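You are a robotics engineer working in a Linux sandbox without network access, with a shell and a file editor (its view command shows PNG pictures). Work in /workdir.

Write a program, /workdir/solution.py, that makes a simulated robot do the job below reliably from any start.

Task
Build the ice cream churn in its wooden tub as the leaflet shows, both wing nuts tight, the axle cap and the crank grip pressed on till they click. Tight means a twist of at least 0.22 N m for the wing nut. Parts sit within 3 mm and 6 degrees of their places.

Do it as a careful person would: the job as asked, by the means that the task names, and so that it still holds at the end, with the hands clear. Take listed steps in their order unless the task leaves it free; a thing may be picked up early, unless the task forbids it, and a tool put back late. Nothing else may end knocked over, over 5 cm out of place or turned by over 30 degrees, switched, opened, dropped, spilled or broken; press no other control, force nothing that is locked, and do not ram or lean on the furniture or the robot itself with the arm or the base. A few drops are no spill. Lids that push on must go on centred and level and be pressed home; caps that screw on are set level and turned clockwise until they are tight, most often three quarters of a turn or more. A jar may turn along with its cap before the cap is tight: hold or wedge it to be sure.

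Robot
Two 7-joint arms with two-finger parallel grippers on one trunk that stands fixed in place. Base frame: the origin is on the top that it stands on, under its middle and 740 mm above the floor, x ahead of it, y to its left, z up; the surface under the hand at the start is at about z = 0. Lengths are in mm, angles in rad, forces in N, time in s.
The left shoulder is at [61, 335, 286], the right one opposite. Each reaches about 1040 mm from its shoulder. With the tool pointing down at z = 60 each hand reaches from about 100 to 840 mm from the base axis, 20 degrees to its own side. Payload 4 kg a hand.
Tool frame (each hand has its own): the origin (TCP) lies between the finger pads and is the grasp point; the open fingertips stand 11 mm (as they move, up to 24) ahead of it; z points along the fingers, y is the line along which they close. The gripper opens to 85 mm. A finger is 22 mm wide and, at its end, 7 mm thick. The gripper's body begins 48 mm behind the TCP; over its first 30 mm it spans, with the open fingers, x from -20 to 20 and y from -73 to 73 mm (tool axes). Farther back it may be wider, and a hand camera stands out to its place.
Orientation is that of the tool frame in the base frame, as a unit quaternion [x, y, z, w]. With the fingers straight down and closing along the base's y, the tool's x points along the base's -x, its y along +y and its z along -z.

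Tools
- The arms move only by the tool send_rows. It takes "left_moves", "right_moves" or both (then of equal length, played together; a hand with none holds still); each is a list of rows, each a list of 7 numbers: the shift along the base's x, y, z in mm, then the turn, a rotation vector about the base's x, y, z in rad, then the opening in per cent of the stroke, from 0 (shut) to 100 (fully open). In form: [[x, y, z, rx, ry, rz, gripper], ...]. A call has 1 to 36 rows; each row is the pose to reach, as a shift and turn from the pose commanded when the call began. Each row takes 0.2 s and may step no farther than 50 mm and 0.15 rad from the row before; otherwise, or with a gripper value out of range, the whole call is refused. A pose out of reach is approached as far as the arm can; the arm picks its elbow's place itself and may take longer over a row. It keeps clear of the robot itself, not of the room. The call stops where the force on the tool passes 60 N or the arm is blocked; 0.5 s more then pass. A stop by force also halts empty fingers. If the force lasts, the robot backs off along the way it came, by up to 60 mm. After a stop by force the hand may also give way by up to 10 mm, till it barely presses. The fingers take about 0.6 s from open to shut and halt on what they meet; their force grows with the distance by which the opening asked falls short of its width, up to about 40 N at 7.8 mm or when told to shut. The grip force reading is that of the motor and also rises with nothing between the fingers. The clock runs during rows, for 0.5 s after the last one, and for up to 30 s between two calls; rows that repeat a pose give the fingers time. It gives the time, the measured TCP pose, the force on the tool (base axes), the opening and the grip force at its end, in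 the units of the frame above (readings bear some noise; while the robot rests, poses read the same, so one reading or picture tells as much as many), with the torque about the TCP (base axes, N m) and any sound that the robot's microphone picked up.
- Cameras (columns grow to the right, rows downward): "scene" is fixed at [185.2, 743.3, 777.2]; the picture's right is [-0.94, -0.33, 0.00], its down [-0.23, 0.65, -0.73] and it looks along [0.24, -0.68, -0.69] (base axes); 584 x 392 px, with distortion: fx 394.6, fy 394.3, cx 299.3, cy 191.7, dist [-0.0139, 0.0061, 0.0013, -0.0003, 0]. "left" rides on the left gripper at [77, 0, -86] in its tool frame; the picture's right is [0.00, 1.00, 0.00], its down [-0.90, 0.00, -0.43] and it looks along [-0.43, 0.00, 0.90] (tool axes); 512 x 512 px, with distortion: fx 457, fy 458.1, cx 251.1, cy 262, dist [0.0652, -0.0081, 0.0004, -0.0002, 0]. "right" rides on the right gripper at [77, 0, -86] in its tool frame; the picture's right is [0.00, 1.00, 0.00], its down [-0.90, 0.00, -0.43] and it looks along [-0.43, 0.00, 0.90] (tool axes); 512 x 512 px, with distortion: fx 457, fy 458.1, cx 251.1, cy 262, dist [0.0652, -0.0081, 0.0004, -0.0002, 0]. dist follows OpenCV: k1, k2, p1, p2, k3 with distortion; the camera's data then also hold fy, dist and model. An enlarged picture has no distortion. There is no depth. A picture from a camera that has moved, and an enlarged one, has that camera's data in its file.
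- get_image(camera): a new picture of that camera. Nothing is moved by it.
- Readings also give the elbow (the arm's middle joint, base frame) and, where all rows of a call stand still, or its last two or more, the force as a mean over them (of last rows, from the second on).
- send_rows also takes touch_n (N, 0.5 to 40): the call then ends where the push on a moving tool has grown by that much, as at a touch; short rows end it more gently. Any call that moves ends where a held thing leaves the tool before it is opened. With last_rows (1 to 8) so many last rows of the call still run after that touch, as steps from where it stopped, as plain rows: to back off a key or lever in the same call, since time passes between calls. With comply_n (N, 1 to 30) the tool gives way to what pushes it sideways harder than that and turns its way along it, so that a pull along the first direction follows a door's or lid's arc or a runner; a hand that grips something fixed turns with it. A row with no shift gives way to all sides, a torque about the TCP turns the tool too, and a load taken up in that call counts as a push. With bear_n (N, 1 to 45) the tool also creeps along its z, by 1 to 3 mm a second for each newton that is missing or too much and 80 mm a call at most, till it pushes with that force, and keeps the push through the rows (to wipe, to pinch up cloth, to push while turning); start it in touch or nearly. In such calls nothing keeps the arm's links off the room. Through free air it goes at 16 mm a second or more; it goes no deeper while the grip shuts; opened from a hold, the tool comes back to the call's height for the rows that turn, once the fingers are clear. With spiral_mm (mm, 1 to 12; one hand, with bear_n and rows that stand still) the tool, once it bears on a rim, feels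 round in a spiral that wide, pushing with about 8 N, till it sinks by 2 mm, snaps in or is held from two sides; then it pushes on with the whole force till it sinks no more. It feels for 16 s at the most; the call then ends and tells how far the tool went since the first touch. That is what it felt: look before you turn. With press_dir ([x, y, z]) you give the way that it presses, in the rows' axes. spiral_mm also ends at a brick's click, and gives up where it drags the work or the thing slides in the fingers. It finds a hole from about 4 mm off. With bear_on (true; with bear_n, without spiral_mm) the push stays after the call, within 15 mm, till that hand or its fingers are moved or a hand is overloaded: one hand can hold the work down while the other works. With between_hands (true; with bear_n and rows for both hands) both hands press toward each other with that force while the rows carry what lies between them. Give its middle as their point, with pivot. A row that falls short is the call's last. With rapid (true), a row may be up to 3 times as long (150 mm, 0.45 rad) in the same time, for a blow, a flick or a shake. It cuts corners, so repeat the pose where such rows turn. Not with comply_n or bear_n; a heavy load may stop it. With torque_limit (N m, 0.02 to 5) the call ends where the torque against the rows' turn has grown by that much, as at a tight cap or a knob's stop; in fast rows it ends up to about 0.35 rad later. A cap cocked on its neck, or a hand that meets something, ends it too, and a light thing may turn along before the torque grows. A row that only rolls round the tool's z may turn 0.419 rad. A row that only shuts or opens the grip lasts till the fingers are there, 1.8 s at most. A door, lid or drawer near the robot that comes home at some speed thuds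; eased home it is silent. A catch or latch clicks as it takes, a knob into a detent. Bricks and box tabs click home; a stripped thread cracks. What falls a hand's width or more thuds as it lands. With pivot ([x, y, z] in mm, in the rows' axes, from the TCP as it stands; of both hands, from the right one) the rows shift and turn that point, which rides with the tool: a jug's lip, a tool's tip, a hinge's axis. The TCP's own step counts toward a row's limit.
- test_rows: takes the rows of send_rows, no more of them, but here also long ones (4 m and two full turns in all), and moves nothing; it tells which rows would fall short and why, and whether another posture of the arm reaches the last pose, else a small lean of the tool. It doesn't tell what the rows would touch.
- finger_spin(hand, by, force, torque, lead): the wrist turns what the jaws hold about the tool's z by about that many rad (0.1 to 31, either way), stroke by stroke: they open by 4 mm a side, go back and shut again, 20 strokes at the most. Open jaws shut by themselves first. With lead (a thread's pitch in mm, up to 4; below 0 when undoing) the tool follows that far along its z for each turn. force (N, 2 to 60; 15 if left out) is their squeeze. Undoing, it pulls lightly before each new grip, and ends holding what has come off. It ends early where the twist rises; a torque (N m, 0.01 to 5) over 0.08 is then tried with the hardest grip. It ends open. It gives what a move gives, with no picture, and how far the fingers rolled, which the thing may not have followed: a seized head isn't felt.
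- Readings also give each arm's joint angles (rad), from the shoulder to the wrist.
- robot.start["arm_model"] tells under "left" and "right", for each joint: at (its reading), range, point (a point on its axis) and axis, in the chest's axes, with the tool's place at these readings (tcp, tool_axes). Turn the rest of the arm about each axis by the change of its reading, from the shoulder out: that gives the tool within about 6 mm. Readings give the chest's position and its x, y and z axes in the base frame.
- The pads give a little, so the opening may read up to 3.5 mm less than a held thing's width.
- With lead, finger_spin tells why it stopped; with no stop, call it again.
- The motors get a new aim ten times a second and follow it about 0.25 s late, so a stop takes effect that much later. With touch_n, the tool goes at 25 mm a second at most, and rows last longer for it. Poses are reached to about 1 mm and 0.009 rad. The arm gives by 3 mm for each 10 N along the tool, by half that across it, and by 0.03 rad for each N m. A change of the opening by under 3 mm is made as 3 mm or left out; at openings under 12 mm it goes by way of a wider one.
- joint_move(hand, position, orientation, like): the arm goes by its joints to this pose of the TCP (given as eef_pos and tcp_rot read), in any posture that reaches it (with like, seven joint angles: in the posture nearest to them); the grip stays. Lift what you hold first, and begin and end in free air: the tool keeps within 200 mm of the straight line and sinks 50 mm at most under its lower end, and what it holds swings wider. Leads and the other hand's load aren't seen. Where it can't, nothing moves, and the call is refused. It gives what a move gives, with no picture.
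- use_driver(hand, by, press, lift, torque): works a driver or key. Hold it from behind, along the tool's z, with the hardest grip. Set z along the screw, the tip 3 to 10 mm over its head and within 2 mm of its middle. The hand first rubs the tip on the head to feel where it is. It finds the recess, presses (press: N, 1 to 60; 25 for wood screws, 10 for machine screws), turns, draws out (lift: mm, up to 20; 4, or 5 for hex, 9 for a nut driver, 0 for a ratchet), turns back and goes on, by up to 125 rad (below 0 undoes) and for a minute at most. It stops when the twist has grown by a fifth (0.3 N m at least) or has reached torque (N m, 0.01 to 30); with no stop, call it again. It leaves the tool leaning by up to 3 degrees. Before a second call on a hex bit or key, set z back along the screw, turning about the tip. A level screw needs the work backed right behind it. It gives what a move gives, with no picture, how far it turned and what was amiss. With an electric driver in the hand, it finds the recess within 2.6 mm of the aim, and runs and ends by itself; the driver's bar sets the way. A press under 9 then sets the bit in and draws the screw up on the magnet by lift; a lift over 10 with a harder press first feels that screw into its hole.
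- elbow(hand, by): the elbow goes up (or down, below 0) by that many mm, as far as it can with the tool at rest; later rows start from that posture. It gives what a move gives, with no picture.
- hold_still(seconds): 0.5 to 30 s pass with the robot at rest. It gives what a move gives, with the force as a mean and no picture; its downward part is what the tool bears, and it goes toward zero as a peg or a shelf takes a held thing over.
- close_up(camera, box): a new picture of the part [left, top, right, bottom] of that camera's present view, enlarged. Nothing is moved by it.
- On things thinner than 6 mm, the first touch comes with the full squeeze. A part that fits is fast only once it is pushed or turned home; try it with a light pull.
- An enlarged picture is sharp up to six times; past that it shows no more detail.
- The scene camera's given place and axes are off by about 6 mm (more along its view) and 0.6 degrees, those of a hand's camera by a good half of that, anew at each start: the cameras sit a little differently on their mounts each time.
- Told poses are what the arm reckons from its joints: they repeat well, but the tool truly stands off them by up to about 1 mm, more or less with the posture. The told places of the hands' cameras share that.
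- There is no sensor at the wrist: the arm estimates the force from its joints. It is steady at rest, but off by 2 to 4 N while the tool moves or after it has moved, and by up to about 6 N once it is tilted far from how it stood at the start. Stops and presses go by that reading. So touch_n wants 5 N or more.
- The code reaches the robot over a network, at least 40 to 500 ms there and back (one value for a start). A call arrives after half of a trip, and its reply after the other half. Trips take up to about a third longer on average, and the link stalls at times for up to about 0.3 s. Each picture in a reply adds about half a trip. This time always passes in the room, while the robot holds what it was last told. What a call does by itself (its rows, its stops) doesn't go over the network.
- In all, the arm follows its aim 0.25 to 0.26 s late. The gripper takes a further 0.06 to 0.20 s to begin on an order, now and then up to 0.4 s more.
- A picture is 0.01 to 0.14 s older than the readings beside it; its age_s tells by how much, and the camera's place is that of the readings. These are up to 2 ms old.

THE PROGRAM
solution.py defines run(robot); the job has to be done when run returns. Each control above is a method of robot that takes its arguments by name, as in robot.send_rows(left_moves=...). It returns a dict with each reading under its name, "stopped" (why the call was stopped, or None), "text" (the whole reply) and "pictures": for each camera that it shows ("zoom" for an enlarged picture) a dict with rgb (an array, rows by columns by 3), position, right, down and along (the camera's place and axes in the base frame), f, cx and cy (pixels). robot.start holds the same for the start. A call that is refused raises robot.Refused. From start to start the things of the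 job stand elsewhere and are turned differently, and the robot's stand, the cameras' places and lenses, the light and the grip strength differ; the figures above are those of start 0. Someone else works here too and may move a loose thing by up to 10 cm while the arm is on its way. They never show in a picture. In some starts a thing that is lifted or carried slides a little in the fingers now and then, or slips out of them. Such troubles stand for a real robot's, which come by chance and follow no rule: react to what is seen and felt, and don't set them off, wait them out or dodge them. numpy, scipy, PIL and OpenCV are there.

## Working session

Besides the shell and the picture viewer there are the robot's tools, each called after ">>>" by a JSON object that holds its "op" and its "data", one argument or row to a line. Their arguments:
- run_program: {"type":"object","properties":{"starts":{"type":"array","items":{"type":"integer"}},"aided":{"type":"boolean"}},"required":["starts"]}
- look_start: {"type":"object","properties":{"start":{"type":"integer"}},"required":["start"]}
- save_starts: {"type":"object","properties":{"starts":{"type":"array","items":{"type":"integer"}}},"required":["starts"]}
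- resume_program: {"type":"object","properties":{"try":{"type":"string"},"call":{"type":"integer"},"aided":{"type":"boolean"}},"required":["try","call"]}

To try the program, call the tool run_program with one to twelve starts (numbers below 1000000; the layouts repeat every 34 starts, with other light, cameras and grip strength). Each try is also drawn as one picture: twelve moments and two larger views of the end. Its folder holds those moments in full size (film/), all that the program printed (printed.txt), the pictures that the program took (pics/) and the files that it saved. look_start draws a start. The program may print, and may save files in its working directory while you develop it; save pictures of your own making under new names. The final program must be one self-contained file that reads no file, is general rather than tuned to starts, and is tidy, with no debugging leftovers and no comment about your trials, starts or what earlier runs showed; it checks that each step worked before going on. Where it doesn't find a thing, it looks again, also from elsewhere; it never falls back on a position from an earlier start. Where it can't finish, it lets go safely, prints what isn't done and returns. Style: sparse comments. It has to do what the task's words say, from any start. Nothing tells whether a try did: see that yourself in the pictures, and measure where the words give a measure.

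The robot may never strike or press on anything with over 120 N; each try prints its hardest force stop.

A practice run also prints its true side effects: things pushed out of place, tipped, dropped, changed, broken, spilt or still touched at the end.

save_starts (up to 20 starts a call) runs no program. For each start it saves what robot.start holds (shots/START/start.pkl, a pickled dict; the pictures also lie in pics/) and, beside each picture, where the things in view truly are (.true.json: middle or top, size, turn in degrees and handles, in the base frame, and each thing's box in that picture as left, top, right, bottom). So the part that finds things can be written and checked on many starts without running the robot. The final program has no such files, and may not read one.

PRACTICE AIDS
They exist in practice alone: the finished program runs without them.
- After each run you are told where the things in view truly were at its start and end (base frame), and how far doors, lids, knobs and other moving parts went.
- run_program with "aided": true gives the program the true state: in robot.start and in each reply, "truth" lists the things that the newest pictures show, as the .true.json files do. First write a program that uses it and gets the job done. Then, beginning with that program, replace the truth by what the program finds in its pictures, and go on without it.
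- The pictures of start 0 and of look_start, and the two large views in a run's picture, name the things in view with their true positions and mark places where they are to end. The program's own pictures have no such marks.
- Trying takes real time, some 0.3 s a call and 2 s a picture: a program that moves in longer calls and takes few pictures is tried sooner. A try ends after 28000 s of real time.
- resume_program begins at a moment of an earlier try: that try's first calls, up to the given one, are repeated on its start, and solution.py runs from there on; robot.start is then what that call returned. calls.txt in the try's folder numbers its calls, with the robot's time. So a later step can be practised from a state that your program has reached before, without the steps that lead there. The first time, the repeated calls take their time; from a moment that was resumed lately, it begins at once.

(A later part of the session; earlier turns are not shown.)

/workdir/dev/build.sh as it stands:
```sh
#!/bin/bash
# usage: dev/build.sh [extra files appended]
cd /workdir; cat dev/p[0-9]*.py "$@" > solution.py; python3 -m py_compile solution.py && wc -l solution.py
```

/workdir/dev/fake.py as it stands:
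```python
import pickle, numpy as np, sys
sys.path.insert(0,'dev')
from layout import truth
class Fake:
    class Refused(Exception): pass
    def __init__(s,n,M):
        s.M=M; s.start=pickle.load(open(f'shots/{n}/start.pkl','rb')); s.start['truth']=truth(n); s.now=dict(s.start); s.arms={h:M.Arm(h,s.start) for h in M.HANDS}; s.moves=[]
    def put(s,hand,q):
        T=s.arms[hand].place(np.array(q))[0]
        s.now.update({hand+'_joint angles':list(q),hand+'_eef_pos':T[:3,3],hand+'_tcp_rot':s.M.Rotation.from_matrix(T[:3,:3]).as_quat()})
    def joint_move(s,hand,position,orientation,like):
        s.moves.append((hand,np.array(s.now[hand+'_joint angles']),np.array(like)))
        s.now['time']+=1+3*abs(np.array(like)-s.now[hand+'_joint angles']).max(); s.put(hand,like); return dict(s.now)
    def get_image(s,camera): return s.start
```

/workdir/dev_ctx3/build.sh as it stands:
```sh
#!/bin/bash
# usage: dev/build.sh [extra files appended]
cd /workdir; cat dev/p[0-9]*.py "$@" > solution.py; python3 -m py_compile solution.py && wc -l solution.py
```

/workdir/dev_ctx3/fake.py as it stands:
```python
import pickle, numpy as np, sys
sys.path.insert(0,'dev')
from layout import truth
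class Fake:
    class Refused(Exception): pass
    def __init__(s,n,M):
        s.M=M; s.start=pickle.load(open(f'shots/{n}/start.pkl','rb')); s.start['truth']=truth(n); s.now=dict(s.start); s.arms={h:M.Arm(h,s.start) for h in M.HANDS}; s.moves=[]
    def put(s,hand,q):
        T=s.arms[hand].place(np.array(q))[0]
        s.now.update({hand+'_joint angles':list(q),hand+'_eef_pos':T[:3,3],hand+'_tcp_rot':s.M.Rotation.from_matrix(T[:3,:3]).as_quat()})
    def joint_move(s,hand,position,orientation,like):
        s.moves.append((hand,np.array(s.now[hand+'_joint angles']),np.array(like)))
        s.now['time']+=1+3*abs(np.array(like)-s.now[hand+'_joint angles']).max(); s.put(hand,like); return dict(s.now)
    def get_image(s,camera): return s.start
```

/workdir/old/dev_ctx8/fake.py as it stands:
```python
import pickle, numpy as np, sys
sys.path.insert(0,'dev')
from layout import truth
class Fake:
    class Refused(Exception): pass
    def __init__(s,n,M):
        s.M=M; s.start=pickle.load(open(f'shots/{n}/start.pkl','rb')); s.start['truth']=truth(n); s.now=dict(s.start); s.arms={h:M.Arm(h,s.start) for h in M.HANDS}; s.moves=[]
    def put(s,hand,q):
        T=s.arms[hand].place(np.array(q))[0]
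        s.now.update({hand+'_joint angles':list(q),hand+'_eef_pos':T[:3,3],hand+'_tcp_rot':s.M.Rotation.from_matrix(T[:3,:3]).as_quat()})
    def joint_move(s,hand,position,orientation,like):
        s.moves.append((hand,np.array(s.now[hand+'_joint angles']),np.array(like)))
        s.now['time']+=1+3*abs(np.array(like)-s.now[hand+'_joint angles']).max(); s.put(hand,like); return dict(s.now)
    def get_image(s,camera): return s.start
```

```bash
cd /workdir; sed -n 290,560p dev/p9_job.py; cat dev/d_log.py dev/d_aid.py dev/d_drop.py
```

```text
        rig, twists = self.rig, []
        while len(twists) < 10:
            twists.append(rig.twist(rig.hand) - slack)
            recent = np.mean(twists[-3:])
            if twists[-1] > 0.75 or (len(twists) >= 3 and recent > 0.48):
                return True
            if len(twists) >= 4 and recent < 0.15:
                break
            rig.roll(rig.hand, -0.1, 0.06)
        return False

    def tighten(self, nut):
        """Runs a nut down by half turns. The fingers hold its hub, and their edges drive its wings."""
        rig, hand, down = self.rig, self.rig.hand, nut.seat[2, 3]
        grasp = grasp_of(NUT.holds[0], np.eye(4), 0, 0)
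        start, idle = self.stroke_start(nut.T[:3, 3], inv(grasp)), []
        rig.set_fingers(hand, 48)
        if norm(rig.tool(hand)[:3, 3] - apply(nut.T, grasp[:3, 3])) > 10:
            rig.travel(hand, flat(*nut.T[:2, 3], start, nut.T[2, 3] + 24) @ grasp)
        for _ in range(22):
            rig.roll(hand, wrap(start - yaw_of(rig.tool(hand) @ inv(grasp)) - 2.1) + 2.1, 0.4)
            idle.append(rig.twist(hand))
            if self.measure(nut) < 0.4 * NUT.clarity:
                nut.seat = None
                raise Lost("the wing nut is not on its stud")
            early = wrap(yaw_of(nut.T) - start + 1.1, PI) - 1.1
            nut.T = flat(*nut.T[:2, 3], start + early, max(nut.T[2, 3], down))
            rig.glide(hand, nut.T @ grasp, pace=5, touch_n=12)
            rig.set_fingers(hand, 0)
            hold = inv(rig.tool(hand)) @ nut.T
            rig.roll(hand, -PI - early, 0.16, -PITCH / 2, torque_limit=0.5)
            resists = rig.now["stopped"] or rig.twist(hand) - np.median(idle) > 0.3
            tight = resists and nut.T[2, 3] < down + 2.5 and self.feels_tight(np.median(idle))
            nut.T = rig.tool(hand) @ hold
            rig.set_fingers(hand, 48)
            if tight:
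                return self.back_off()
        raise Trouble("the wing nut does not come tight")

    # ---- push fits

    def hover(self, part, places, yaws=np.arange(24) * PI / 12, along=()):
        """Takes open fingers to just over a built-in part that is to go through these places, and gives the grasp."""
        hand, grasp = self.planner.steady(part, places, yaws, along)
        self.scout.calibrate(hand)
        self.rig.set_fingers(hand, part.kind.holds[0].width + WIDE)
        self.rig.travel(hand, pose(places[0]) @ grasp @ shift(z=-30))
        self.track_churn()
        return grasp

    def press(self, part):
        """Presses a part on with the shut fingertips, harder and harder till it clicks."""
        rig, hand, axis = self.rig, self.rig.hand, part.T[:3, 2]
        if rig.clicked:
            return
        tool = pose(apply(part.T, Z * part.shape.box[1, 2]), rig.tool(hand)[:3, :3]) @ shift(z=-finger_tip(0))
        rig.glide(hand, pose(14 * axis) @ tool)
        rig.set_fingers(hand, 0)
        idle, depth = rig.push(hand), 0.0
        rig.glide(hand, pose(-3 * axis) @ tool, pace=2, touch_n=7)
        while not rig.clicked and rig.push(hand) - idle < 49 and depth < 30 and rig.tool(hand)[2, 3] > tool[2, 3] - 7:
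            rig.rows(hand, np.outer((-1, -2), (*axis, 0, 0, 0)))
            depth += 2
        rig.rows(hand, np.outer(np.linspace(0, depth + 12, 6)[1:], (*axis, 0, 0, 0)))
        if not rig.clicked:
            raise Trouble(f"the {part.name} did not click")

    def crank_stroke(self, angles):
        """Pushes the grip through these angles round the axle. It is stiff on its pin, so the fingers stay loose."""
        rig, crank, grip = self.rig, self.built(CRANK), self.built(GRIP)

        def places():
            return np.array([apply(about(crank.T[:3, 3], Z * a) @ crank.T, (62, 0, 7)) for a in angles])

        middle = yaw_of(crank.T) + (min(angles) + max(angles)) / 2
        grasp = self.hover(grip, places()[::3], (middle, middle + PI), [crank])
        self.measure_crank()
        rig.glide(rig.hand, pose(places()[0]) @ grasp, pace=5, touch_n=12)
        rig.check_move(rig.hand)
        rig.set_fingers(rig.hand, GRIP.holds[0].width + 3)
        rig.rows(rig.hand, np.c_[places() - places()[0], 0 * places()], touch_n=12)
        reached = apply(rig.tool(rig.hand) @ inv(grasp), (0, 0, 0))
        crank.T = flat(*crank.T[:2, 3], heading(reached - crank.T[:3, 3]), crank.T[2, 3])
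        self.back_off()
        self.measure_crank()

    def measure_crank(self):
        crank = self.built(CRANK)
        if self.measure(crank, np.linspace(-0.45, 0.45, 31)) < 0.4 * CRANK.clarity:
            raise Trouble("the crank is not where it should be")
        self.built(GRIP).T = crank.T @ shift(62, 0, 7)

    def crank_forward(self):
        """Turns the crank clockwise till it points outward, and rocks it there to even out the play in the gears."""
        crank, bridge = self.built(CRANK), self.built(BRIDGE)
        crank.T = crank.T @ inv(SAG)
        for _ in range(10):
            angle = wrap(yaw_of(crank.T) - yaw_of(bridge.T) - 2) + 2
            if abs(angle) < 0.04:
                return
            stops = [0, -0.9] if angle > 0.9 else [0, *np.subtract(ROCKING, angle)]
            try:
                self.crank_stroke(np.concatenate([np.linspace(a, b, int(abs(b - a) / 0.1) + 2) for a, b in zip(stops, stops[1:])]))
            except Trouble as trouble:
                report(trouble)
                self.recover()
                self.scout.measure_tub()
        raise Trouble("the crank does not turn")

    # ---- the whole

    def stud_offset(self):
        """The way from the farther stud to the base of the arm that would screw its nut on."""
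        bases = [self.rig.arms[hand].root[:3, 3] for hand in self.planner.screwing_hands()]
        studs = apply(self.tub.T, [step.seat[:3, 3] for step in STEPS if step.kind is NUT])
        return max((min(((base - stud) * (1, 1, 0) for base in bases), key=norm) for stud in studs), key=norm)

    def draw_tub(self, offset):
        """Slides the tub by its rim, no farther than it takes to bring both studs within reach."""
        rig, tub = self.rig, self.tub
        length = min(norm(offset) - STUD_REACH + 12, 40)
        ways = itertools.product((0, 0.3, -0.3, 0.6, -0.6), (0, 0.25, -0.25, 0.5, -0.5), (rig.hand, other(rig.hand)), (0, PI))
        for aside, along, hand, flip in ways:
            pull = pose(length * way(heading(offset) + aside))
            angle = heading(offset) + aside + along - yaw_of(tub.T)
            grasp = grasp_of(Pinch(89 * way(angle) + 104 * Z, angle, 8, 8), tub.T, flip, 0)
            room = rig.clearance(hand, raised(apply(pull @ tub.T, tub.shape.skin[::7]), 0), [tub], -200)
            stances = [self.planner.stance(hand, [], tub.T @ grasp, 24, 45, 30),
                       self.planner.stance(hand, [tub], pull @ tub.T @ grasp, 24, 24, 30)]
            if room > 3 and all(stances):
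                break
        else:
            raise Trouble("the tub is too far away")
        self.scout.calibrate(hand)
        rig.travel(hand, tub.T @ grasp @ shift(z=-110))
        rig.set_fingers(hand, 24)
        rig.glide(hand, tub.T @ grasp, pace=6, touch_n=12)
        if not rig.now["stopped"]:
            rig.set_fingers(hand, 0)
            rig.glide(hand, pull @ rig.tool(hand), pace=3, touch_n=30)
            tub.T = pull @ tub.T
        self.recover()
        self.scout.measure_tub()

    def advance(self, part, step):
        """Makes the next move with a part that is not yet in its seat."""
        rig, seat = self.rig, self.seat_by(step, step.mouths[0])
        plan = self.planner.to_seat(part, part.T, step, seat)
        if plan is None:
            plan = self.planner.to_stop(part, step, seat)
            self.pick(part, plan)
            self.put_down(plan.goals)
            if lean_of(part.T) > 0.01:
                part.forget()
            return
        spin = inv(seat) @ plan.goals[0]
        self.pick(part, plan)
        if part.kind is NUT:
            spin = turn(Z * (self.stroke_start(seat[:3, 3], rig.hold) - yaw_of(seat)))
        self.insert(step, spin)
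        if part.kind is NUT:
            part.T, part.seat, rig.held = rig.load, step.seat, None
        else:
            self.release()
            self.inspect(part, step)

    def recover(self):
        """Gets the hand empty and into free air."""
        if self.rig.held:
            self.set_aside()
        else:
            self.back_off()
            self.rig.lift_clear(self.rig.hand)

    def choose(self, step):
        """The part for a step: the one that sits in its seat, or else the handiest of its kind."""
        parts = [part for part in self.scout.parts if part.kind is step.kind]
        seated = [part for part in parts if part.seat is step.seat]
        loose = [part for part in parts if part.seat is None]
        seat = self.seat_by(step, step.mouths[0])
        return seated[0] if seated else min(loose, key=lambda part: self.planner.to_seat(part, part.T, step, seat) is None)

    def build(self, step):
        """Does one step of the leaflet, and tries again where it fails."""
        part, trouble, searches = self.choose(step), None, 0
        for _ in range(16):
            try:
                if trouble:
                    self.recover()
                    trouble = None
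                if part.T is None:
                    self.scout.find([part])
                if part.seat is None:
                    self.advance(part, step)
                elif part.kind in PUSH_FITS:
                    self.hover(part, [part.T[:3, 3]])
                    self.inspect(part, step)
                    self.rig.heard = ""
                if part.seat is not None:
                    if part.kind is NUT:
                        self.tighten(part)
                    elif part.kind in PUSH_FITS:
                        self.press(part)
                    return self.rig.lift_clear(self.rig.hand)
            except Trouble as error:
                report(trouble := error)
                if isinstance(error, Lost):
                    part.forget()
                if isinstance(error, Missed):
                    part.mirages.append(part.last_seen)
                if (searches := searches + isinstance(error, NotFound)) > 1:
                    break
        raise Trouble(f"the {part.name} could not be built in")

    def complete(self, steps):
        """Works through a list of steps and turns the crank; a cap that pops off its catch then is pressed again."""
        while steps:
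            self.build(steps[0])
            steps.pop(0)
        self.rig.heard = ""
        self.crank_forward()
        if "pop" in self.rig.heard:
            self.build(STEPS[-1])

    def prepare(self):
        self.scout.survey()
        self.planner.ground = Delaunay([thing.middle[:2] for thing in self.scout.parts])
        for _ in range(2):
            if norm(self.stud_offset()) > STUD_REACH:
                self.draw_tub(self.stud_offset())

    def let_go(self):
        """Lowers what is still held onto whatever is under it."""
        if self.rig.held:
            self.lower(shift(z=-300) @ self.rig.load, 9)
            self.release()

    def stand_back(self):
        for action in (self.recover, self.let_go, lambda: self.rig.fold(self.rig.hand)):
            try:
                action()
            except Trouble as trouble:
                report(trouble)


def report(trouble):
    print(f"Trouble: {trouble}.")


def run(robot):
    job, left = Job(robot), list(STEPS)
    try:
        job.prepare()
        job.complete(left)
    except Trouble as trouble:
        report(trouble)
    finally:
        job.stand_back()
    print("Not done: " + ", ".join(step.kind.name for step in left) if left else "The churn is built.")

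# ---- dev logging
import inspect, traceback
LOG=dict(n=0,job=None,truth={})
_out=open('log.txt','w')
def log(*a): _out.write(' '.join(map(str,a))+'\n'); _out.flush()
def overlay(v,items,others=(),im=None):
    im=v.rgb.copy() if im is None else im
    for sh,T,col in items:
        rows=v.edges_of(sh,T,others); uv,n=v.trace(rows,T)
        for p in uv: cv2.circle(im,tuple(np.round(p*16).astype(int)),12,col,-1,cv2.LINE_AA,4)
    return im
def caller():
    f=sys._getframe(2)
    while f.f_code.co_name in('call','rows','glide','lower','set_fingers','_call','roll','check_move','<genexpr>'): f=f.f_back
    return f.f_code.co_name
import sys
def name_of(shape): return [k.name for k in TRUTH_NAMES.values() if k.shape.solids is shape.solids][0].replace(' ','')
def truth_of(shape,T):
    c=[(norm(np.array(t['centre'])-apply(T,k.shape.box.mean(0))),np.array(t['centre'])-apply(T,k.shape.box.mean(0)),t) for t in LOG.get('last',[]) for k in [TRUTH_NAMES.get(t['name'])] if k and k.shape.solids is shape.solids]
    if not c: return ''
    _,d,t=min(c,key=lambda x:x[0]); return f'true-est={d.round(1)} yaw={t["yaw"]} tilt={t["tilt"]}'
def pack(v): return dict(png=cv2.imencode('.jpg',v.rgb,[1,95])[1],f=v.f,centre=v.centre,T=v.T,fingers=[b[1] for b in v.blockers])
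def record(who,views,shape,T,F,others,frame):
    fr=pose(T[:3,3]) if frame is None else frame
    d=inv(fr)@F@inv(T)@fr; LOG['n']+=1
    v=views[-1]; name=name_of(shape)
    log(f'   [{LOG["n"]}] {who} {name} d={show(d).round(1)} sc={v.score(shape,T,others):.2f}>{v.score(shape,F,others):.2f}/{len(v.edges_of(shape,F,others))} at {show(F).round(1)}',truth_of(shape,F))
    cv2.imwrite(f'dbg{LOG["n"]:03d}_{who}_{name}.jpg',overlay(v,[(shape,F,(0,255,0))],others)[...,::-1])
    pickle.dump(dict(who=who,views=[pack(v) for v in views],T=T,F=F,name=name,frame=frame,truth=LOG.get('last'),others=[(name_of(s),P) for s,P in others]),open(f'dbg{LOG["n"]:03d}.pkl','wb'))
_refine=refine
def refine(views,shape,T,sigma,reach=3.0,others=(),frame=None):
    F=_refine(views,shape,T,sigma,reach,others,frame)
    f=sys._getframe(1); who=f.f_code.co_name
    if who not in ('search','locate','pinpoint','fit_hold','<listcomp>','<genexpr>'): record(who,views,shape,T,F,others,frame)
    return F
_fit_hold=fit_hold
def fit_hold(view,shape,T,frame):
    s,F=_fit_hold(view,shape,T,frame); record('measure_hold',[view],shape,T,F,(),frame); return s,F
_confirm=Scout.confirm
def confirm(self,part,poses):
    s,F=_confirm(self,part,poses); record('confirm',[LOG['view']],part.shape,poses[0],F,self.rig.scenery(),None); log(f'       rel={s/part.kind.clarity:.2f} of {len(poses)} lean={np.degrees(lean_of(F)):.0f}'); return s,F
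Scout.confirm=confirm
_view=Rig.view
def view(self,*a): LOG['view']=_view(self,*a); return LOG['view']
Rig.view=view
_locate=locate
def locate(view,kind,rest,centre,radius,others=(),strict=False):
    s,F=_locate(view,kind,rest,centre,radius,others,strict); who=sys._getframe(1).f_code.co_name
    if who=='approach': record('locate_'+who,[view],kind.shape,rest,F,others,None); log(f'       rel={s/kind.clarity:.2f}')
    return s,F
_pinpoint=pinpoint
def pinpoint(view,shape,T,point,yaws,others):
    s,F=_pinpoint(view,shape,T,point,yaws,others); record('pinpoint',[view],shape,T,F,others,pose(point)); return s,F
_note=Rig.note
def note(self,r):
    _note(self,r)
    if getattr(self,'things',None) is None or 'last' not in LOG: LOG['last']=r.get('truth',[])
Rig.note=note
_call=Rig.call
def call(self,name,**a):
    held=self.held
    try: return _call(self,name,**a)
    finally:
        r=self.now
        h=a.get('hand') or ('left' if 'left_moves' in a else 'right')
        if name!='joint_move' or r['stopped'] or held or r.get('heard'):
            opts={k:v for k,v in a.items() if not k.endswith('moves') and k!='hand'} if name!='joint_move' else 'J'
            last=np.round(a[h+'_moves'][-1],1)[[0,1,2,5]].tolist() if h+'_moves' in a else ''
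            part=f' part={self.load[:3,3].round(1)}' if held else f' tcp={self.tool(h)[:3,3].round(1)}'
            who=caller()
            tq=f' M={r[h+"_ft_torque"][2]} q={np.round(r[h+"_joint angles"],1)[[2,6]]}' if who in('tighten','feels_tight','start_thread') else ''
            log(f'{r["time"]:.0f} #{self.robot.n} {who} {h[0]} {last} {opts or ""}{part} F={r[h+"_wrist_force"]} w={r[h+"_grip_width"]}{tq} {(r["stopped"] or "").split(";")[0].split("): ")[-1]} {r.get("heard") or ""}')
Rig.call=call
_calibrate=calibrate
def calibrate(*a):
    m,T=_calibrate(*a); log('   calibrate',len(a[0]),show(m),show(T),truth_of(TUB.shape,T)); return m,T
_report=report
def report(t):
    LOG['t']=LOG.get('t',0)+1
    if LOG['t']>16: log('!! too many'); raise SystemExit
    _report(f'[{LOG["job"].rig.now["time"]:.0f}s] {t}'); log('!! TROUBLE',type(t).__name__,t,[f.name for f in traceback.extract_tb(t.__traceback__)][-4:])
_scan=Scout.scan
def scan(self,parts,fallen):
    t=time.process_time(); log('  scan',self.rig.hand,self.rig.tool(self.rig.hand)[:3,3].round(),fallen,len(parts)); _scan(self,parts,fallen)
    log('  scanned',round(time.process_time()-t,1),'s; missing',[p.name for p in parts if p.T is None])
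Scout.scan=scan
_pick=Job.pick
def pick(self,part,plan):
    log(f'  plan {part.name} {plan.hand} cost={plan.cost:.1f} w={plan.width} tilt={np.degrees(angle_between((plan.start@plan.grasp)[:3,2],-Z)):.0f}/{np.degrees(angle_between((plan.goals[0]@plan.grasp)[:3,2],-Z)):.0f} from {show(plan.start).round()} to {show(plan.goals[0]).round()} cpu={time.process_time():.0f}')
    _pick(self,part,plan)
Job.pick=pick
class Proxy:
    def __init__(s,robot,start=None,n=0): s.r=robot; s.start=start or robot.start; s.n=n; s.Refused=robot.Refused
    def __getattr__(s,name):
        f=getattr(s.r,name)
        def g(**a):
            s.n+=1; r=f(**a)
            if name in('get_image','close_up') and r.get('truth') is not None: LOG['last']=r['truth']
            return r
        return g
def plain(v):
    return {k:plain(x) for k,x in v.items()} if isinstance(v,dict) else v
def save(job,tag):
    rig=job.rig; st=plain({k:v for k,v in rig.robot.start.items() if k!='text'})
    for p in st['pictures'].values(): p['rgb']=np.zeros(p['rgb'].shape[:2]+(0,),np.uint8)
    pickle.dump(dict(kinds=1,n=rig.robot.n,start=st,rig={k:getattr(rig,k) for k in('mount','opening','folded','wall','aimed','hand')},things=[{k:v for k,v in vars(t).items() if k not in('kind','shape')} for t in rig.things],calibrated=job.scout.calibrated,ground=job.planner.ground.points),open(f'state_{tag}.pkl','wb'))
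def restore(job,S):
    ds=S['things']
    if 'kinds' not in S: ds=ds[:-2]+ds[:-3:-1]
    for t,d in zip(job.rig.things,ds):
        vars(t).update(d)
        for s in STEPS:
            if s.kind is t.kind and t.seat is not None and np.allclose(t.seat,s.seat): t.seat=s.seat
def begin(robot):
    if 'STATE' in globals():
        import base64; S=pickle.loads(base64.b64decode(STATE))
        job=Job(Proxy(robot,S['start'],S['n'])); job.rig.note(robot.start); vars(job.rig).update(S['rig']); job.scout.calibrated=S['calibrated']; job.planner.ground=Delaunay(S['ground'])
        restore(job,S)
        LOG['job']=job; return job,FIRST
    LOG['job']=Job(Proxy(robot)); return LOG['job'],None
_build=Job.build
def build(self,step):
    k=[s is step for s in STEPS].index(True); k=k if k>LOG.get('k',-1) else LOG['k']+1; LOG['k']=k
    save(self,k); log('==',k,step.kind.name); _build(self,step)
Job.build=build
_cf=Job.crank_forward
def crank_forward(self): save(self,14); log('== 14 crank'); _cf(self)
Job.crank_forward=crank_forward
def run(robot):
    job,first=begin(robot); left=list(STEPS[(first or 0):globals().get('LAST',14)])
    try:
        if first is None: job.prepare()
        job.complete(left)
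        print('done'); log('== 20 done')
    except Trouble as t: report(t); print('gave up at',left and left[0].kind.name)
    except Exception: print(traceback.format_exc()[-900:]); log(traceback.format_exc())
    job.stand_back(); log('cpu',time.process_time())

import pickle, time
np.set_printoptions(precision=2,suppress=True,linewidth=200)
TRUTH_NAMES={'freezer block':BLOCK,'cream can':CAN,'churn paddle':PADDLE,'clear churn cover':COVER,'churn bridge':BRIDGE,'brass bush':BUSH,'small gear':SMALL_GEAR,'large gear':LARGE_GEAR,'crank arm':CRANK,'wing nut':NUT,'axle cap':CAP,'wooden crank grip':GRIP,'churn tub':TUB,'leaflet':LEAFLET}
def truth_pose(t):
    k=TRUTH_NAMES[t['name']]; R=turn(Z*np.radians(t['yaw']))
    if k is GRIP and t['tilt']>45: R=R@turn(-Y*np.radians(t['tilt']))
    mid=k.shape.box.mean(0)
    if k is LEAFLET: mid=np.array([0,0,133])
    T=pose(t['centre'])@R@pose(-mid)
    if abs(t['foot_top_z'][0])<1 and t['tilt']<5: T[2,3]=0
    return k,T
def show(T): return np.r_[T[:3,3],np.degrees(rotvec(T))]

# ---- dev: lets each part fall once, to practise recovery
DROPPED=set(); RNG=np.random.default_rng(0)
_mh=Job.pick
def pick(self,part,plan):
    _mh(self,part,plan); rig=self.rig; hand=rig.hand
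    if part.kind in DROPPED or part.kind not in globals().get('WHICH',BY_SIZE): return
    DROPPED.add(part.kind); rng=np.random.default_rng(int(abs(rig.load[0,3])*10))
    spots=self.planner.spots(part)[:4]+[rig.load[:2,3]]*2
    for _ in range(300):
        spot=spots[rng.integers(len(spots))]
        T=turn(Z*rng.uniform(0,6.3))@turn(Y*(PI-rng.uniform(0.5,2.2)))@turn(Z*rng.uniform(0,6.3))
        P=T@rig.hold; P=shift(*spot,rng.uniform(70,170))@part.shape.grounded(pose(-apply(P,part.shape.middle))@P)
        if rig.can_pass(hand,[P@inv(rig.hold)],12): break
    else: return
    rig.travel(hand,P@inv(rig.hold)); part.T,rig.held=rig.load,None
    rig.set_fingers(hand,STROKE); log('   DROP',part.name,show(part.T).round()); LOG['t']=LOG.get('t',0)-1
    raise Lost(f'test drop of {part.name}')
Job.pick=pick
_b2=Job.build
def build(self,step):
    """In the drop test, a part that can't be recovered ends only its own step."""
    _b2(self,step)
```

```bash
cd /workdir; cat dev/t4.py; (time python3 dev/t4.py $(seq 0 16) > /tmp/t4a.txt 2>&1) 2>/tmp/t4at & (time python3 dev/t4.py $(seq 17 33) > /tmp/t4b.txt 2>&1) 2>/tmp/t4bt; wait; cat /tmp/t4a.txt /tmp/t4b.txt /tmp/t4at | cut -c1-220
```

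```text
# planner-only test over layouts
import sys,types,os; os.chdir('/workdir')
exec(open('dev/d_data.py').read())
from fake import Fake
M=types.SimpleNamespace(**globals())
for n in map(int,sys.argv[1:]):
    robot=Fake(n,M); job=Job(robot); rig=job.rig
    for t in robot.start['truth']:
        k,T=truth_pose(t)
        if k is GRIP: T=GRIP.shape.grounded(T)
        th=[x for x in rig.things if x.kind is k and x.T is None][0]; th.T=T
    for th,xy in zip([t for t in job.scout.parts if t.T is None],[(1500,0),(1500,300)]): th.T=flat(*xy,0); th.skip=True
    rig.wall=job.tub.T@shift(0,500,0); job.planner.ground=Delaunay([t.middle[:2] for t in job.scout.parts if not hasattr(t,"skip")])
    out=[]; t0=time.time()
    off=job.stud_offset()
    if norm(off)>STUD_REACH:
        pull=pose(unit(off)*(norm(off)-STUD_REACH+12)); out.append(f'draw {norm(off):.0f} room {rig.clearance("left", raised(apply(pull @ job.tub.T, TUB.shape.skin[::7]), 0), [job.tub], -200):.0f}'); job.tub.T=pull@job.tub.T
    for step in STEPS:
        loose=[p for p in job.scout.parts if p.kind is step.kind and p.seat is None]
        part=min(loose,key=lambda p: job.planner.to_seat(p,p.T,step,job.seat_by(step,step.mouths[0])) is None)
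        for hop in range(4*(not hasattr(part,"skip"))):
            plan=job.planner.to_seat(part,part.T,step,job.seat_by(step,step.mouths[0]))
            if plan: 
                rig.hand=plan.hand; break
            try: plan=job.planner.to_stop(part,step,job.seat_by(step,step.mouths[0]))
            except Trouble as e: out.append(f'FAIL {part.name} {part.T[:2,3].round()}'); break
            rig.hand=plan.hand
            tl=lambda T: round(np.degrees(angle_between((T@plan.grasp)[:3,2],-Z)))
            out.append(f'{part.name.split()[-1]}:{plan.hand[0]} w{plan.width} {tl(plan.start)}/{tl(plan.goals[0])}'); part.T=plan.goals[0]
        part.T=job.seat_by(step,step.mouths[0])@(SAG if part.kind is CRANK else np.eye(4)); part.seat=step.seat
    crank=job.built(CRANK); crank.T=crank.T@inv(SAG)
    for lo in (-0.9,-0.9,-0.9,-0.7):
        P=np.array([apply(about(crank.T[:3,3],Z*a)@crank.T,(62,0,7)) for a in np.linspace(0,lo,5)]); m=yaw_of(crank.T)+lo/2
        try: h,g=job.planner.steady(job.built(GRIP),P,(m,m+PI),[crank]); rig.hand=h; out.append(f'{h[0]}{np.degrees(angle_between(g[:3,2],-Z)):.0f}'); assert abs(g[:3,1]@way(m))<.01
        except Trouble as e: out.append('FAIL crank')
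        crank.T=crank.T@turn(Z*lo); job.built(GRIP).T=crank.T@shift(62,0,7)
    print(n,round(time.time()-t0),'s',' | '.join(out),flush=True)
0 5 s grip:l w27 46/46 | l0 | l0 | l0 | l0
1 7 s nut:l w16 9/9 | grip:l w27 38/46 | l0 | l0 | l0 | l0
2 6 s grip:r w27 40/46 | l0 | l0 | l0 | l0
3 5 s l0 | l0 | l0 | l0
4 11 s bush:l w25 20/20 | grip:l w27 38/46 | cap:r w22 20/20 | r0 | r0 | r0 | r0
5 9 s can:r w4 20/20 | cover:l w28 46/46 | nut:r w16 0/0 | grip:r w27 38/46 | r0 | r0 | r0 | r0
6 6 s grip:l w27 40/46 | r0 | r0 | r0 | r0
7 6 s crank:l w8 9/9 | grip:l w27 38/57 | l0 | l0 | l0 | l0
8 11 s block:r w22 46/46 | cover:r w28 20/20 | bush:l w25 9/9 | grip:r w27 38/46 | r0 | r0 | r0 | r0
9 13 s grip:r w27 30/64 | grip:r w27 16/9 | r0 | r0 | r0 | r0
10 5 s nut:l w37 9/9 | grip:r w27 40/46 | r0 | r0 | r0 | r0
11 8 s nut:r w16 9/9 | bush:r w25 20/20 | gear:r w40 20/20 | r0 | r0 | r0 | r0
12 7 s nut:l w37 20/20 | grip:l w27 30/57 | l0 | l0 | l0 | l0
13 5 s grip:r w27 38/46 | r0 | r0 | r0 | r0
14 6 s grip:r w27 38/46 | r0 | r0 | r0 | r0
15 8 s grip:r w27 38/46 | r0 | r0 | r0 | r9
16 8 s nut:l w37 20/20 | gear:r w18 34/34 | grip:r w27 41/46 | l9 | r0 | r0 | r0
17 7 s draw 708 room 36 | bridge:l w10 46/46 | gear:r w64 46/46 | crank:r w8 34/34 | grip:r w27 46/46 | r9 | r20 | r9 | r9
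18 11 s paddle:r w10 9/9 | bridge:l w34 20/20 | nut:r w16 0/0 | gear:r w40 20/20 | gear:r w64 46/46 | grip:l w27 38/46 | l0 | l9 | l20 | l20
19 8 s bridge:l w34 0/0 | nut:r w37 34/34 | gear:l w18 20/20 | grip:r w27 38/46 | l0 | l9 | l20 | l20
20 11 s can:r w4 20/20 | cover:l w28 46/46 | bush:l w25 20/20 | gear:l w40 20/20 | grip:r w27 38/46 | r0 | r0 | r0 | r0
21 8 s nut:l w37 0/0 | gear:r w18 34/34 | grip:r w27 38/46 | r9 | r9 | r0 | r0
22 9 s nut:r w16 9/9 | grip:l w27 38/46 | cap:l w22 20/20 | l0 | l0 | l9 | l9
23 9 s nut:l w37 9/9 | grip:l w27 40/46 | l0 | l0 | l0 | l0
24 8 s nut:l w16 20/20 | crank:r w8 20/20 | grip:r w27 18/74 | r9 | r20 | r20 | r20
25 9 s nut:l w16 0/0 | bush:r w25 9/9 | grip:l w27 38/46 | r0 | r0 | r0 | r0
26 6 s nut:l w16 0/0 | grip:r w27 38/46 | r0 | r0 | r0 | r0
27 7 s grip:r w27 40/46 | r0 | r0 | r0 | r0
28 6 s grip:r w27 38/46 | r0 | r0 | r0 | r0
29 7 s gear:l w64 9/9 | grip:r w27 38/46 | l0 | l0 | l9 | l9
30 6 s grip:l w27 40/46 | r0 | r0 | r0 | r0
31 8 s nut:l w16 9/9 | gear:r w40 20/20 | grip:l w27 10/74 | l0 | l0 | l0 | l0
32 7 s nut:r w37 0/0 | nut:l w37 9/9 | grip:r w27 38/46 | r0 | r0 | r0 | r0
33 8 s block:r w22 20/20 | cover:r w28 34/34 | nut:l w16 20/20 | grip:l w27 38/46 | l9 | l9 | l0 | l0

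real	2m9.725s
user	2m7.816s
sys	0m0.102s
```

```bash
cd /workdir; dev/build.sh dev/d_aid.py dev/d_log.py
```

```text
2236 solution.py
```

>>> {"op": "run_program", "data": {
  "starts": [2,3,4,7,10,11,13,14],
  "aided": true
}}

```text
start 2: the program ran to its end; ended at 1137 s after 665 calls; force stops 0; side effects: none; picture: runs/031_start2/film.png
truly, at the start (base frame, mm): freezer block middle [237.0, 223.0, 66.0], turned -135.0 degrees; freezer block middle [538.0, 265.0, 66.0], turned 172.0 degrees; cream can middle [488.0, 144.0, 64.0], turned 0.0 degrees; churn paddle middle [288.0, -155.0, 86.0], turned -67.0 degrees; clear churn cover middle [219.0, 359.0, 11.0], turned 178.0 degrees; churn bridge middle [511.0, -290.0, 26.0], turned -88.0 degrees; brass bush middle [354.0, 273.0, 9.0], turned 154.0 degrees; small gear middle [328.0, 372.0, 5.0], turned -15.0 degrees; large gear middle [133.0, -241.0, 11.0], turned -98.0 degrees; crank arm middle [403.0, -248.0, 15.0], turned -89.0 degrees; wing nut middle [413.0, 287.0, 9.0], turned -54.0 degrees; wing nut middle [100.0, 195.0, 9.0], turned -142.0 degrees; axle cap middle [53.0, -94.0, 8.0], turned -99.0 degrees; wooden crank grip middle [301.0, -300.0, 12.0], turned 72.0 degrees; churn tub middle [295.0, 50.0, 90.0], turned -90.0 degrees; leaflet middle [697.0, 66.0, 133.0], turned -90.0 degrees
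truly, at the end (base frame, mm): freezer block middle [230.0, 50.0, 78.0], turned -90.0 degrees; freezer block middle [362.0, 49.0, 78.0], turned 90.0 degrees; cream can middle [296.0, 50.0, 76.0], turned 45.0 degrees; churn paddle middle [296.0, 51.0, 102.0], turned -92.0 degrees; clear churn cover middle [296.0, 50.0, 145.0], turned 120.0 degrees; churn bridge middle [294.0, 50.0, 185.0], turned -90.0 degrees; brass bush middle [296.0, 51.0, 169.0], turned 112.0 degrees; small gear middle [296.0, 51.0, 183.0], turned 178.0 degrees; large gear middle [294.0, 1.0, 189.0], turned 0.0 degrees; crank arm middle [293.0, -27.0, 206.0], turned -92.0 degrees; wing nut middle [294.0, -62.0, 179.0], turned -52.0 degrees; wing nut middle [296.0, 162.0, 179.0], turned -34.0 degrees; axle cap middle [294.0, 1.0, 209.0], turned -84.0 degrees; wooden crank grip middle [292.0, -62.0, 219.0], turned -142.0 degrees
done

start 3: the program ran to its end; ended at 1237 s after 686 calls; force stops 0; side effects: none; picture: runs/031_start3/film.png
truly, at the start (base frame, mm): freezer block middle [315.0, 423.0, 66.0], turned 112.0 degrees; freezer block middle [505.0, 266.0, 66.0], turned -130.0 degrees; cream can middle [312.0, 213.0, 64.0], turned 9.0 degrees; churn paddle middle [186.0, -354.0, 86.0], turned -88.0 degrees; clear churn cover middle [522.0, 91.0, 11.0], turned 65.0 degrees; churn bridge middle [534.0, -291.0, 26.0], turned -90.0 degrees; brass bush middle [305.0, 347.0, 9.0], turned 82.0 degrees; small gear middle [389.0, 403.0, 5.0], turned -5.0 degrees; large gear middle [322.0, -195.0, 11.0], turned -64.0 degrees; crank arm middle [376.0, -307.0, 15.0], turned -68.0 degrees; wing nut middle [419.0, 209.0, 9.0], turned -134.0 degrees; wing nut middle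 [349.0, -422.0, 9.0], turned -163.0 degrees; axle cap middle [266.0, -338.0, 8.0], turned 119.0 degrees; churn tub middle [345.0, 0.0, 90.0], turned -90.0 degrees; leaflet middle [710.0, 31.0, 133.0], turned -89.0 degrees
truly, at the end (base frame, mm): freezer block middle [280.0, 1.0, 78.0], turned 90.0 degrees; freezer block middle [412.0, 0.0, 78.0], turned -90.0 degrees; cream can middle [344.0, 0.0, 76.0], turned -37.0 degrees; churn paddle middle [345.0, 0.0, 102.0], turned -86.0 degrees; clear churn cover middle [345.0, 1.0, 145.0], turned 37.0 degrees; churn bridge middle [344.0, 1.0, 185.0], turned -90.0 degrees; brass bush middle [345.0, 1.0, 169.0], turned 126.0 degrees; small gear middle [345.0, 0.0, 183.0], turned -92.0 degrees; large gear middle [345.0, -48.0, 189.0], turned 90.0 degrees; crank arm middle [344.0, -75.0, 206.0], turned -92.0 degrees; wing nut middle [344.0, -112.0, 179.0], turned -77.0 degrees; wing nut middle [345.0, 112.0, 179.0], turned -43.0 degrees; axle cap middle [344.0, -47.0, 209.0], turned 90.0 degrees; wooden crank grip middle [342.0, -111.0, 219.0], turned 157.0 degrees
done

start 4: the program ran to its end; ended at 1340 s after 704 calls; force stops 0; side effects: none; picture: runs/031_start4/film.png
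truly, at the start (base frame, mm): freezer block middle [578.0, 302.0, 66.0], turned -114.0 degrees; freezer block middle [486.0, 0.0, 66.0], turned 87.0 degrees; cream can middle [287.0, 358.0, 64.0], turned -77.0 degrees; churn paddle middle [111.0, -148.0, 86.0], turned -89.0 degrees; clear churn cover middle [413.0, 521.0, 11.0], turned -5.0 degrees; churn bridge middle [564.0, 74.0, 26.0], turned 91.0 degrees; brass bush middle [360.0, 269.0, 9.0], turned 85.0 degrees; small gear middle [694.0, 388.0, 5.0], turned -54.0 degrees; large gear middle [393.0, -200.0, 11.0], turned 19.0 degrees; crank arm middle [502.0, -218.0, 15.0], turned -61.0 degrees; wing nut middle [448.0, 283.0, 9.0], turned 177.0 degrees; wing nut middle [494.0, -74.0, 9.0], turned -117.0 degrees; axle cap middle [89.0, 25.0, 8.0], turned 126.0 degrees; wooden crank grip middle [273.0, -155.0, 12.0], turned -179.0 degrees; churn tub middle [345.0, 100.0, 90.0], turned -90.0 degrees; leaflet middle [711.0, 37.0, 133.0], turned -87.0 degrees
truly, at the end (base frame, mm): freezer block middle [279.0, 102.0, 78.0], turned -90.0 degrees; freezer block middle [412.0, 101.0, 78.0], turned 90.0 degrees; cream can middle [346.0, 101.0, 76.0], turned -135.0 degrees; churn paddle middle [347.0, 102.0, 102.0], turned -87.0 degrees; clear churn cover middle [346.0, 101.0, 145.0], turned -22.0 degrees; churn bridge middle [345.0, 101.0, 185.0], turned -90.0 degrees; small gear middle [347.0, 102.0, 183.0], turned 177.0 degrees; large gear middle [346.0, 52.0, 189.0], turned -178.0 degrees; crank arm middle [345.0, 24.0, 206.0], turned -91.0 degrees; wing nut middle [346.0, -11.0, 179.0], turned -161.0 degrees; wing nut middle [345.0, 213.0, 179.0], turned 45.0 degrees; axle cap middle [345.0, 52.0, 209.0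], turned 125.0 degrees; wooden crank grip middle [345.0, -11.0, 219.0], turned 67.0 degrees
done

start 7: the program ran to its end; ended at 1196 s after 720 calls; force stops 0; side effects: none; picture: runs/031_start7/film.png
truly, at the start (base frame, mm): freezer block middle [572.0, 161.0, 66.0], turned 84.0 degrees; freezer block middle [413.0, 258.0, 66.0], turned -3.0 degrees; cream can middle [131.0, 131.0, 64.0], turned 46.0 degrees; churn paddle middle [497.0, -224.0, 86.0], turned 5.0 degrees; clear churn cover middle [393.0, 444.0, 11.0], turned -170.0 degrees; churn bridge middle [404.0, -396.0, 26.0], turned -10.0 degrees; brass bush middle [623.0, 340.0, 9.0], turned -86.0 degrees; small gear middle [186.0, 299.0, 5.0], turned 163.0 degrees; large gear middle [149.0, -81.0, 11.0], turned -83.0 degrees; crank arm middle [197.0, -366.0, 15.0], turned 80.0 degrees; wing nut middle [488.0, -76.0, 9.0], turned 35.0 degrees; wing nut middle [133.0, -211.0, 9.0], turned 8.0 degrees; axle cap middle [292.0, -215.0, 8.0], turned 3.0 degrees; wooden crank grip middle [204.0, 17.0, 12.0], turned 128.0 degrees; churn tub middle [345.0, 0.0, 90.0], turned -90.0 degrees; leaflet middle [718.0, -44.0, 133.0], turned -94.0 degrees
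truly, at the end (base frame, mm): freezer block middle [412.0, 1.0, 78.0], turned 90.0 degrees; freezer block middle [280.0, 0.0, 78.0], turned -90.0 degrees; cream can middle [344.0, 1.0, 76.0], turned 45.0 degrees; churn paddle middle [345.0, 0.0, 102.0], turned -93.0 degrees; clear churn cover middle [346.0, 1.0, 145.0], turned -172.0 degrees; churn bridge middle [345.0, 0.0, 185.0], turned -90.0 degrees; brass bush middle [345.0, 0.0, 169.0], turned -113.0 degrees; small gear middle [344.0, 0.0, 183.0], turned -179.0 degrees; large gear middle [345.0, -49.0, 189.0], turned 91.0 degrees; crank arm middle [344.0, -76.0, 206.0], turned -92.0 degrees; wing nut middle [345.0, 113.0, 179.0], turned 40.0 degrees; wing nut middle [345.0, -111.0, 179.0], turned -156.0 degrees; axle cap middle [345.0, -49.0, 209.0], turned 48.0 degrees; wooden crank grip middle [343.0, -112.0, 219.0], turned 153.0 degrees
Trouble: [802s] the bush does not go in.
done

start 10: the program ran to its end; ended at 1375 s after 723 calls; force stops 0; side effects: none; picture: runs/031_start10/film.png
truly, at the start (base frame, mm): freezer block middle [82.0, 200.0, 66.0], turned 83.0 degrees; freezer block middle [622.0, 342.0, 66.0], turned -105.0 degrees; churn paddle middle [164.0, -260.0, 86.0], turned -168.0 degrees; clear churn cover middle [473.0, 386.0, 11.0], turned -179.0 degrees; churn bridge middle [566.0, -343.0, 26.0], turned -91.0 degrees; small gear middle [558.0, 166.0, 5.0], turned 121.0 degrees; large gear middle [476.0, -188.0, 11.0], turned 91.0 degrees; crank arm middle [283.0, -349.0, 15.0], turned -22.0 degrees; wing nut middle [444.0, 266.0, 9.0], turned -149.0 degrees; wing nut middle [318.0, -176.0, 9.0], turned -12.0 degrees; axle cap middle [444.0, -297.0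, 8.0], turned 103.0 degrees; wooden crank grip middle [504.0, 2.0, 12.0], turned 157.0 degrees; churn tub middle [345.0, 0.0, 90.0], turned -90.0 degrees; leaflet middle [710.0, 37.0, 133.0], turned -92.0 degrees
truly, at the end (base frame, mm): freezer block middle [280.0, -1.0, 78.0], turned 90.0 degrees; freezer block middle [412.0, -1.0, 78.0], turned -90.0 degrees; cream can middle [346.0, 0.0, 76.0], turned -43.0 degrees; churn paddle middle [346.0, 0.0, 102.0], turned 93.0 degrees; clear churn cover middle [346.0, 0.0, 145.0], turned 75.0 degrees; churn bridge middle [344.0, 0.0, 185.0], turned -90.0 degrees; brass bush middle [345.0, 0.0, 169.0], turned -147.0 degrees; small gear middle [346.0, 1.0, 183.0], turned 88.0 degrees; large gear middle [345.0, -49.0, 189.0], turned -89.0 degrees; crank arm middle [344.0, -77.0, 206.0], turned -91.0 degrees; wing nut middle [345.0, -112.0, 179.0], turned -62.0 degrees; wing nut middle [345.0, 112.0, 179.0], turned 43.0 degrees; axle cap middle [344.0, -49.0, 209.0], turned 178.0 degrees; wooden crank grip middle [344.0, -112.0, 219.0], turned -37.0 degrees
Trouble: [1137s] the crank grip is not where it was.
done

start 11: the program ran to its end; ended at 1270 s after 758 calls; force stops 0; side effects: none; picture: runs/031_start11/film.png
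truly, at the start (base frame, mm): freezer block middle [467.0, 135.0, 66.0], turned -108.0 degrees; freezer block middle [466.0, 250.0, 66.0], turned 130.0 degrees; cream can middle [336.0, 262.0, 64.0], turned -64.0 degrees; churn paddle middle [321.0, -170.0, 86.0], turned -76.0 degrees; clear churn cover middle [310.0, 425.0, 11.0], turned -141.0 degrees; churn bridge middle [427.0, -128.0, 26.0], turned -92.0 degrees; brass bush middle [143.0, 326.0, 9.0], turned 16.0 degrees; small gear middle [97.0, 28.0, 5.0], turned 47.0 degrees; large gear middle [549.0, -210.0, 11.0], turned 9.0 degrees; crank arm middle [513.0, -42.0, 15.0], turned -80.0 degrees; wing nut middle [121.0, 242.0, 9.0], turned -21.0 degrees; wing nut middle [91.0, -83.0, 9.0], turned -73.0 degrees; churn tub middle [295.0, 50.0, 90.0], turned -90.0 degrees; leaflet middle [699.0, 50.0, 133.0], turned -90.0 degrees
truly, at the end (base frame, mm): freezer block middle [229.0, 50.0, 78.0], turned -90.0 degrees; freezer block middle [361.0, 51.0, 78.0], turned -89.0 degrees; cream can middle [296.0, 50.0, 76.0], turned -109.0 degrees; churn paddle middle [296.0, 51.0, 102.0], turned -91.0 degrees; clear churn cover middle [296.0, 51.0, 145.0], turned 158.0 degrees; churn bridge middle [296.0, 51.0, 185.0], turned -90.0 degrees; brass bush middle [296.0, 51.0, 169.0], turned 22.0 degrees; small gear middle [296.0, 51.0, 183.0], turned 0.0 degrees; large gear middle [296.0, 1.0, 189.0], turned -89.0 degrees; crank arm middle [295.0, -26.0, 206.0], turned -91.0 degrees; wing nut middle [295.0, -62.0, 179.0], turned 16.0 degrees; axle cap middle [296.0, 2.0, 209.0], turned -163.0 degrees; wooden crank grip middle [294.0, -61.0, 219.0], turned 166.0 degrees
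Trouble: [107s] the freezer block left the fingers.
Trouble: [124s] the freezer block needs another grasp.
Trouble: [943s] the small gear left the fingers.
done

start 13: the program ran to its end; ended at 1331 s after 700 calls; force stops 0; side effects: none; picture: runs/031_start13/film.png
truly, at the start (base frame, mm): freezer block middle [326.0, 18.0, 66.0], turned -122.0 degrees; freezer block middle [172.0, 156.0, 66.0], turned -125.0 degrees; cream can middle [513.0, -142.0, 64.0], turned -147.0 degrees; churn paddle middle [194.0, -364.0, 86.0], turned -156.0 degrees; churn bridge middle [658.0, -345.0, 26.0], turned 124.0 degrees; brass bush middle [129.0, -68.0, 9.0], turned -15.0 degrees; large gear middle [591.0, -514.0, 11.0], turned 2.0 degrees; crank arm middle [485.0, -444.0, 15.0], turned -152.0 degrees; wing nut middle [315.0, 130.0, 9.0], turned -159.0 degrees; wing nut middle [352.0, -550.0, 9.0], turned -164.0 degrees; axle cap middle [719.0, -220.0, 8.0], turned -21.0 degrees; wooden crank grip middle [451.0, -340.0, 12.0], turned 128.0 degrees; leaflet middle [641.0, 47.0, 133.0], turned -45.0 degrees; churn tub middle [350.0, -216.0, 90.0], turned -45.0 degrees
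truly, at the end (base frame, mm): freezer block middle [397.0, -168.0, 78.0], turned 135.0 degrees; freezer block middle [303.0, -262.0, 78.0], turned 135.0 degrees; cream can middle [351.0, -215.0, 76.0], turned -119.0 degrees; churn paddle middle [351.0, -215.0, 102.0], turned 138.0 degrees; clear churn cover middle [351.0, -215.0, 145.0], turned -68.0 degrees; churn bridge middle [350.0, -216.0, 185.0], turned -46.0 degrees; brass bush middle [350.0, -215.0, 169.0], turned 92.0 degrees; small gear middle [350.0, -215.0, 183.0], turned 133.0 degrees; large gear middle [385.0, -251.0, 189.0], turned -135.0 degrees; crank arm middle [404.0, -271.0, 206.0], turned -46.0 degrees; wing nut middle [428.0, -295.0, 179.0], turned 78.0 degrees; wing nut middle [270.0, -136.0, 179.0], turned -60.0 degrees; axle cap middle [384.0, -251.0, 209.0], turned -81.0 degrees; wooden crank grip middle [428.0, -296.0, 219.0], turned -98.0 degrees
Trouble: [681s] the wing nut left the fingers.
done

start 14: the program ran to its end; ended at 1190 s after 640 calls; force stops 0; side effects: none; picture: runs/031_start14/film.png
truly, at the start (base frame, mm): freezer block middle [486.0, 94.0, 66.0], turned 79.0 degrees; freezer block middle [546.0, 111.0, 66.0], turned -122.0 degrees; cream can middle [335.0, 208.0, 64.0], turned 179.0 degrees; churn paddle middle [178.0, -172.0, 86.0], turned 92.0 degrees; clear churn cover middle [458.0, 296.0, 11.0], turned -81.0 degrees; churn bridge middle [557.0, -305.0, 26.0], turned 105.0 degrees; brass bush middle [228.0, 247.0, 9.0], turned 94.0 degrees; small gear middle [178.0, 154.0, 5.0], turned 174.0 degrees; large gear middle [357.0, -215.0, 11.0], turned -24.0 degrees; crank arm middle [562.0, -23.0, 15.0], turned 165.0 degrees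; wing nut middle [488.0, 413.0, 9.0], turned -149.0 degrees; wing nut middle [173.0, -21.0, 9.0], turned 161.0 degrees; axle cap middle [471.0, -222.0, 8.0], turned -90.0 degrees; wooden crank grip middle [487.0, -138.0, 12.0], turned 51.0 degrees; churn tub middle [345.0, 0.0, 90.0], turned -90.0 degrees; leaflet middle [737.0, 44.0, 133.0], turned -91.0 degrees
truly, at the end (base frame, mm): freezer block middle [412.0, 1.0, 78.0], turned 90.0 degrees; freezer block middle [280.0, 0.0, 78.0], turned -90.0 degrees; cream can middle [345.0, 0.0, 76.0], turned 150.0 degrees; churn paddle middle [346.0, 0.0, 102.0], turned 90.0 degrees; clear churn cover middle [346.0, 1.0, 145.0], turned -83.0 degrees; churn bridge middle [346.0, 0.0, 185.0], turned -90.0 degrees; brass bush middle [346.0, 1.0, 169.0], turned 67.0 degrees; small gear middle [346.0, 1.0, 183.0], turned 90.0 degrees; large gear middle [346.0, -49.0, 189.0], turned -179.0 degrees; crank arm middle [345.0, -76.0, 206.0], turned -92.0 degrees; wing nut middle [345.0, -112.0, 179.0], turned -160.0 degrees; wing nut middle [345.0, 112.0, 179.0], turned -135.0 degrees; axle cap middle [346.0, -48.0, 209.0], turned -165.0 degrees; wooden crank grip middle [344.0, -112.0, 219.0], turned -114.0 degrees
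done
```

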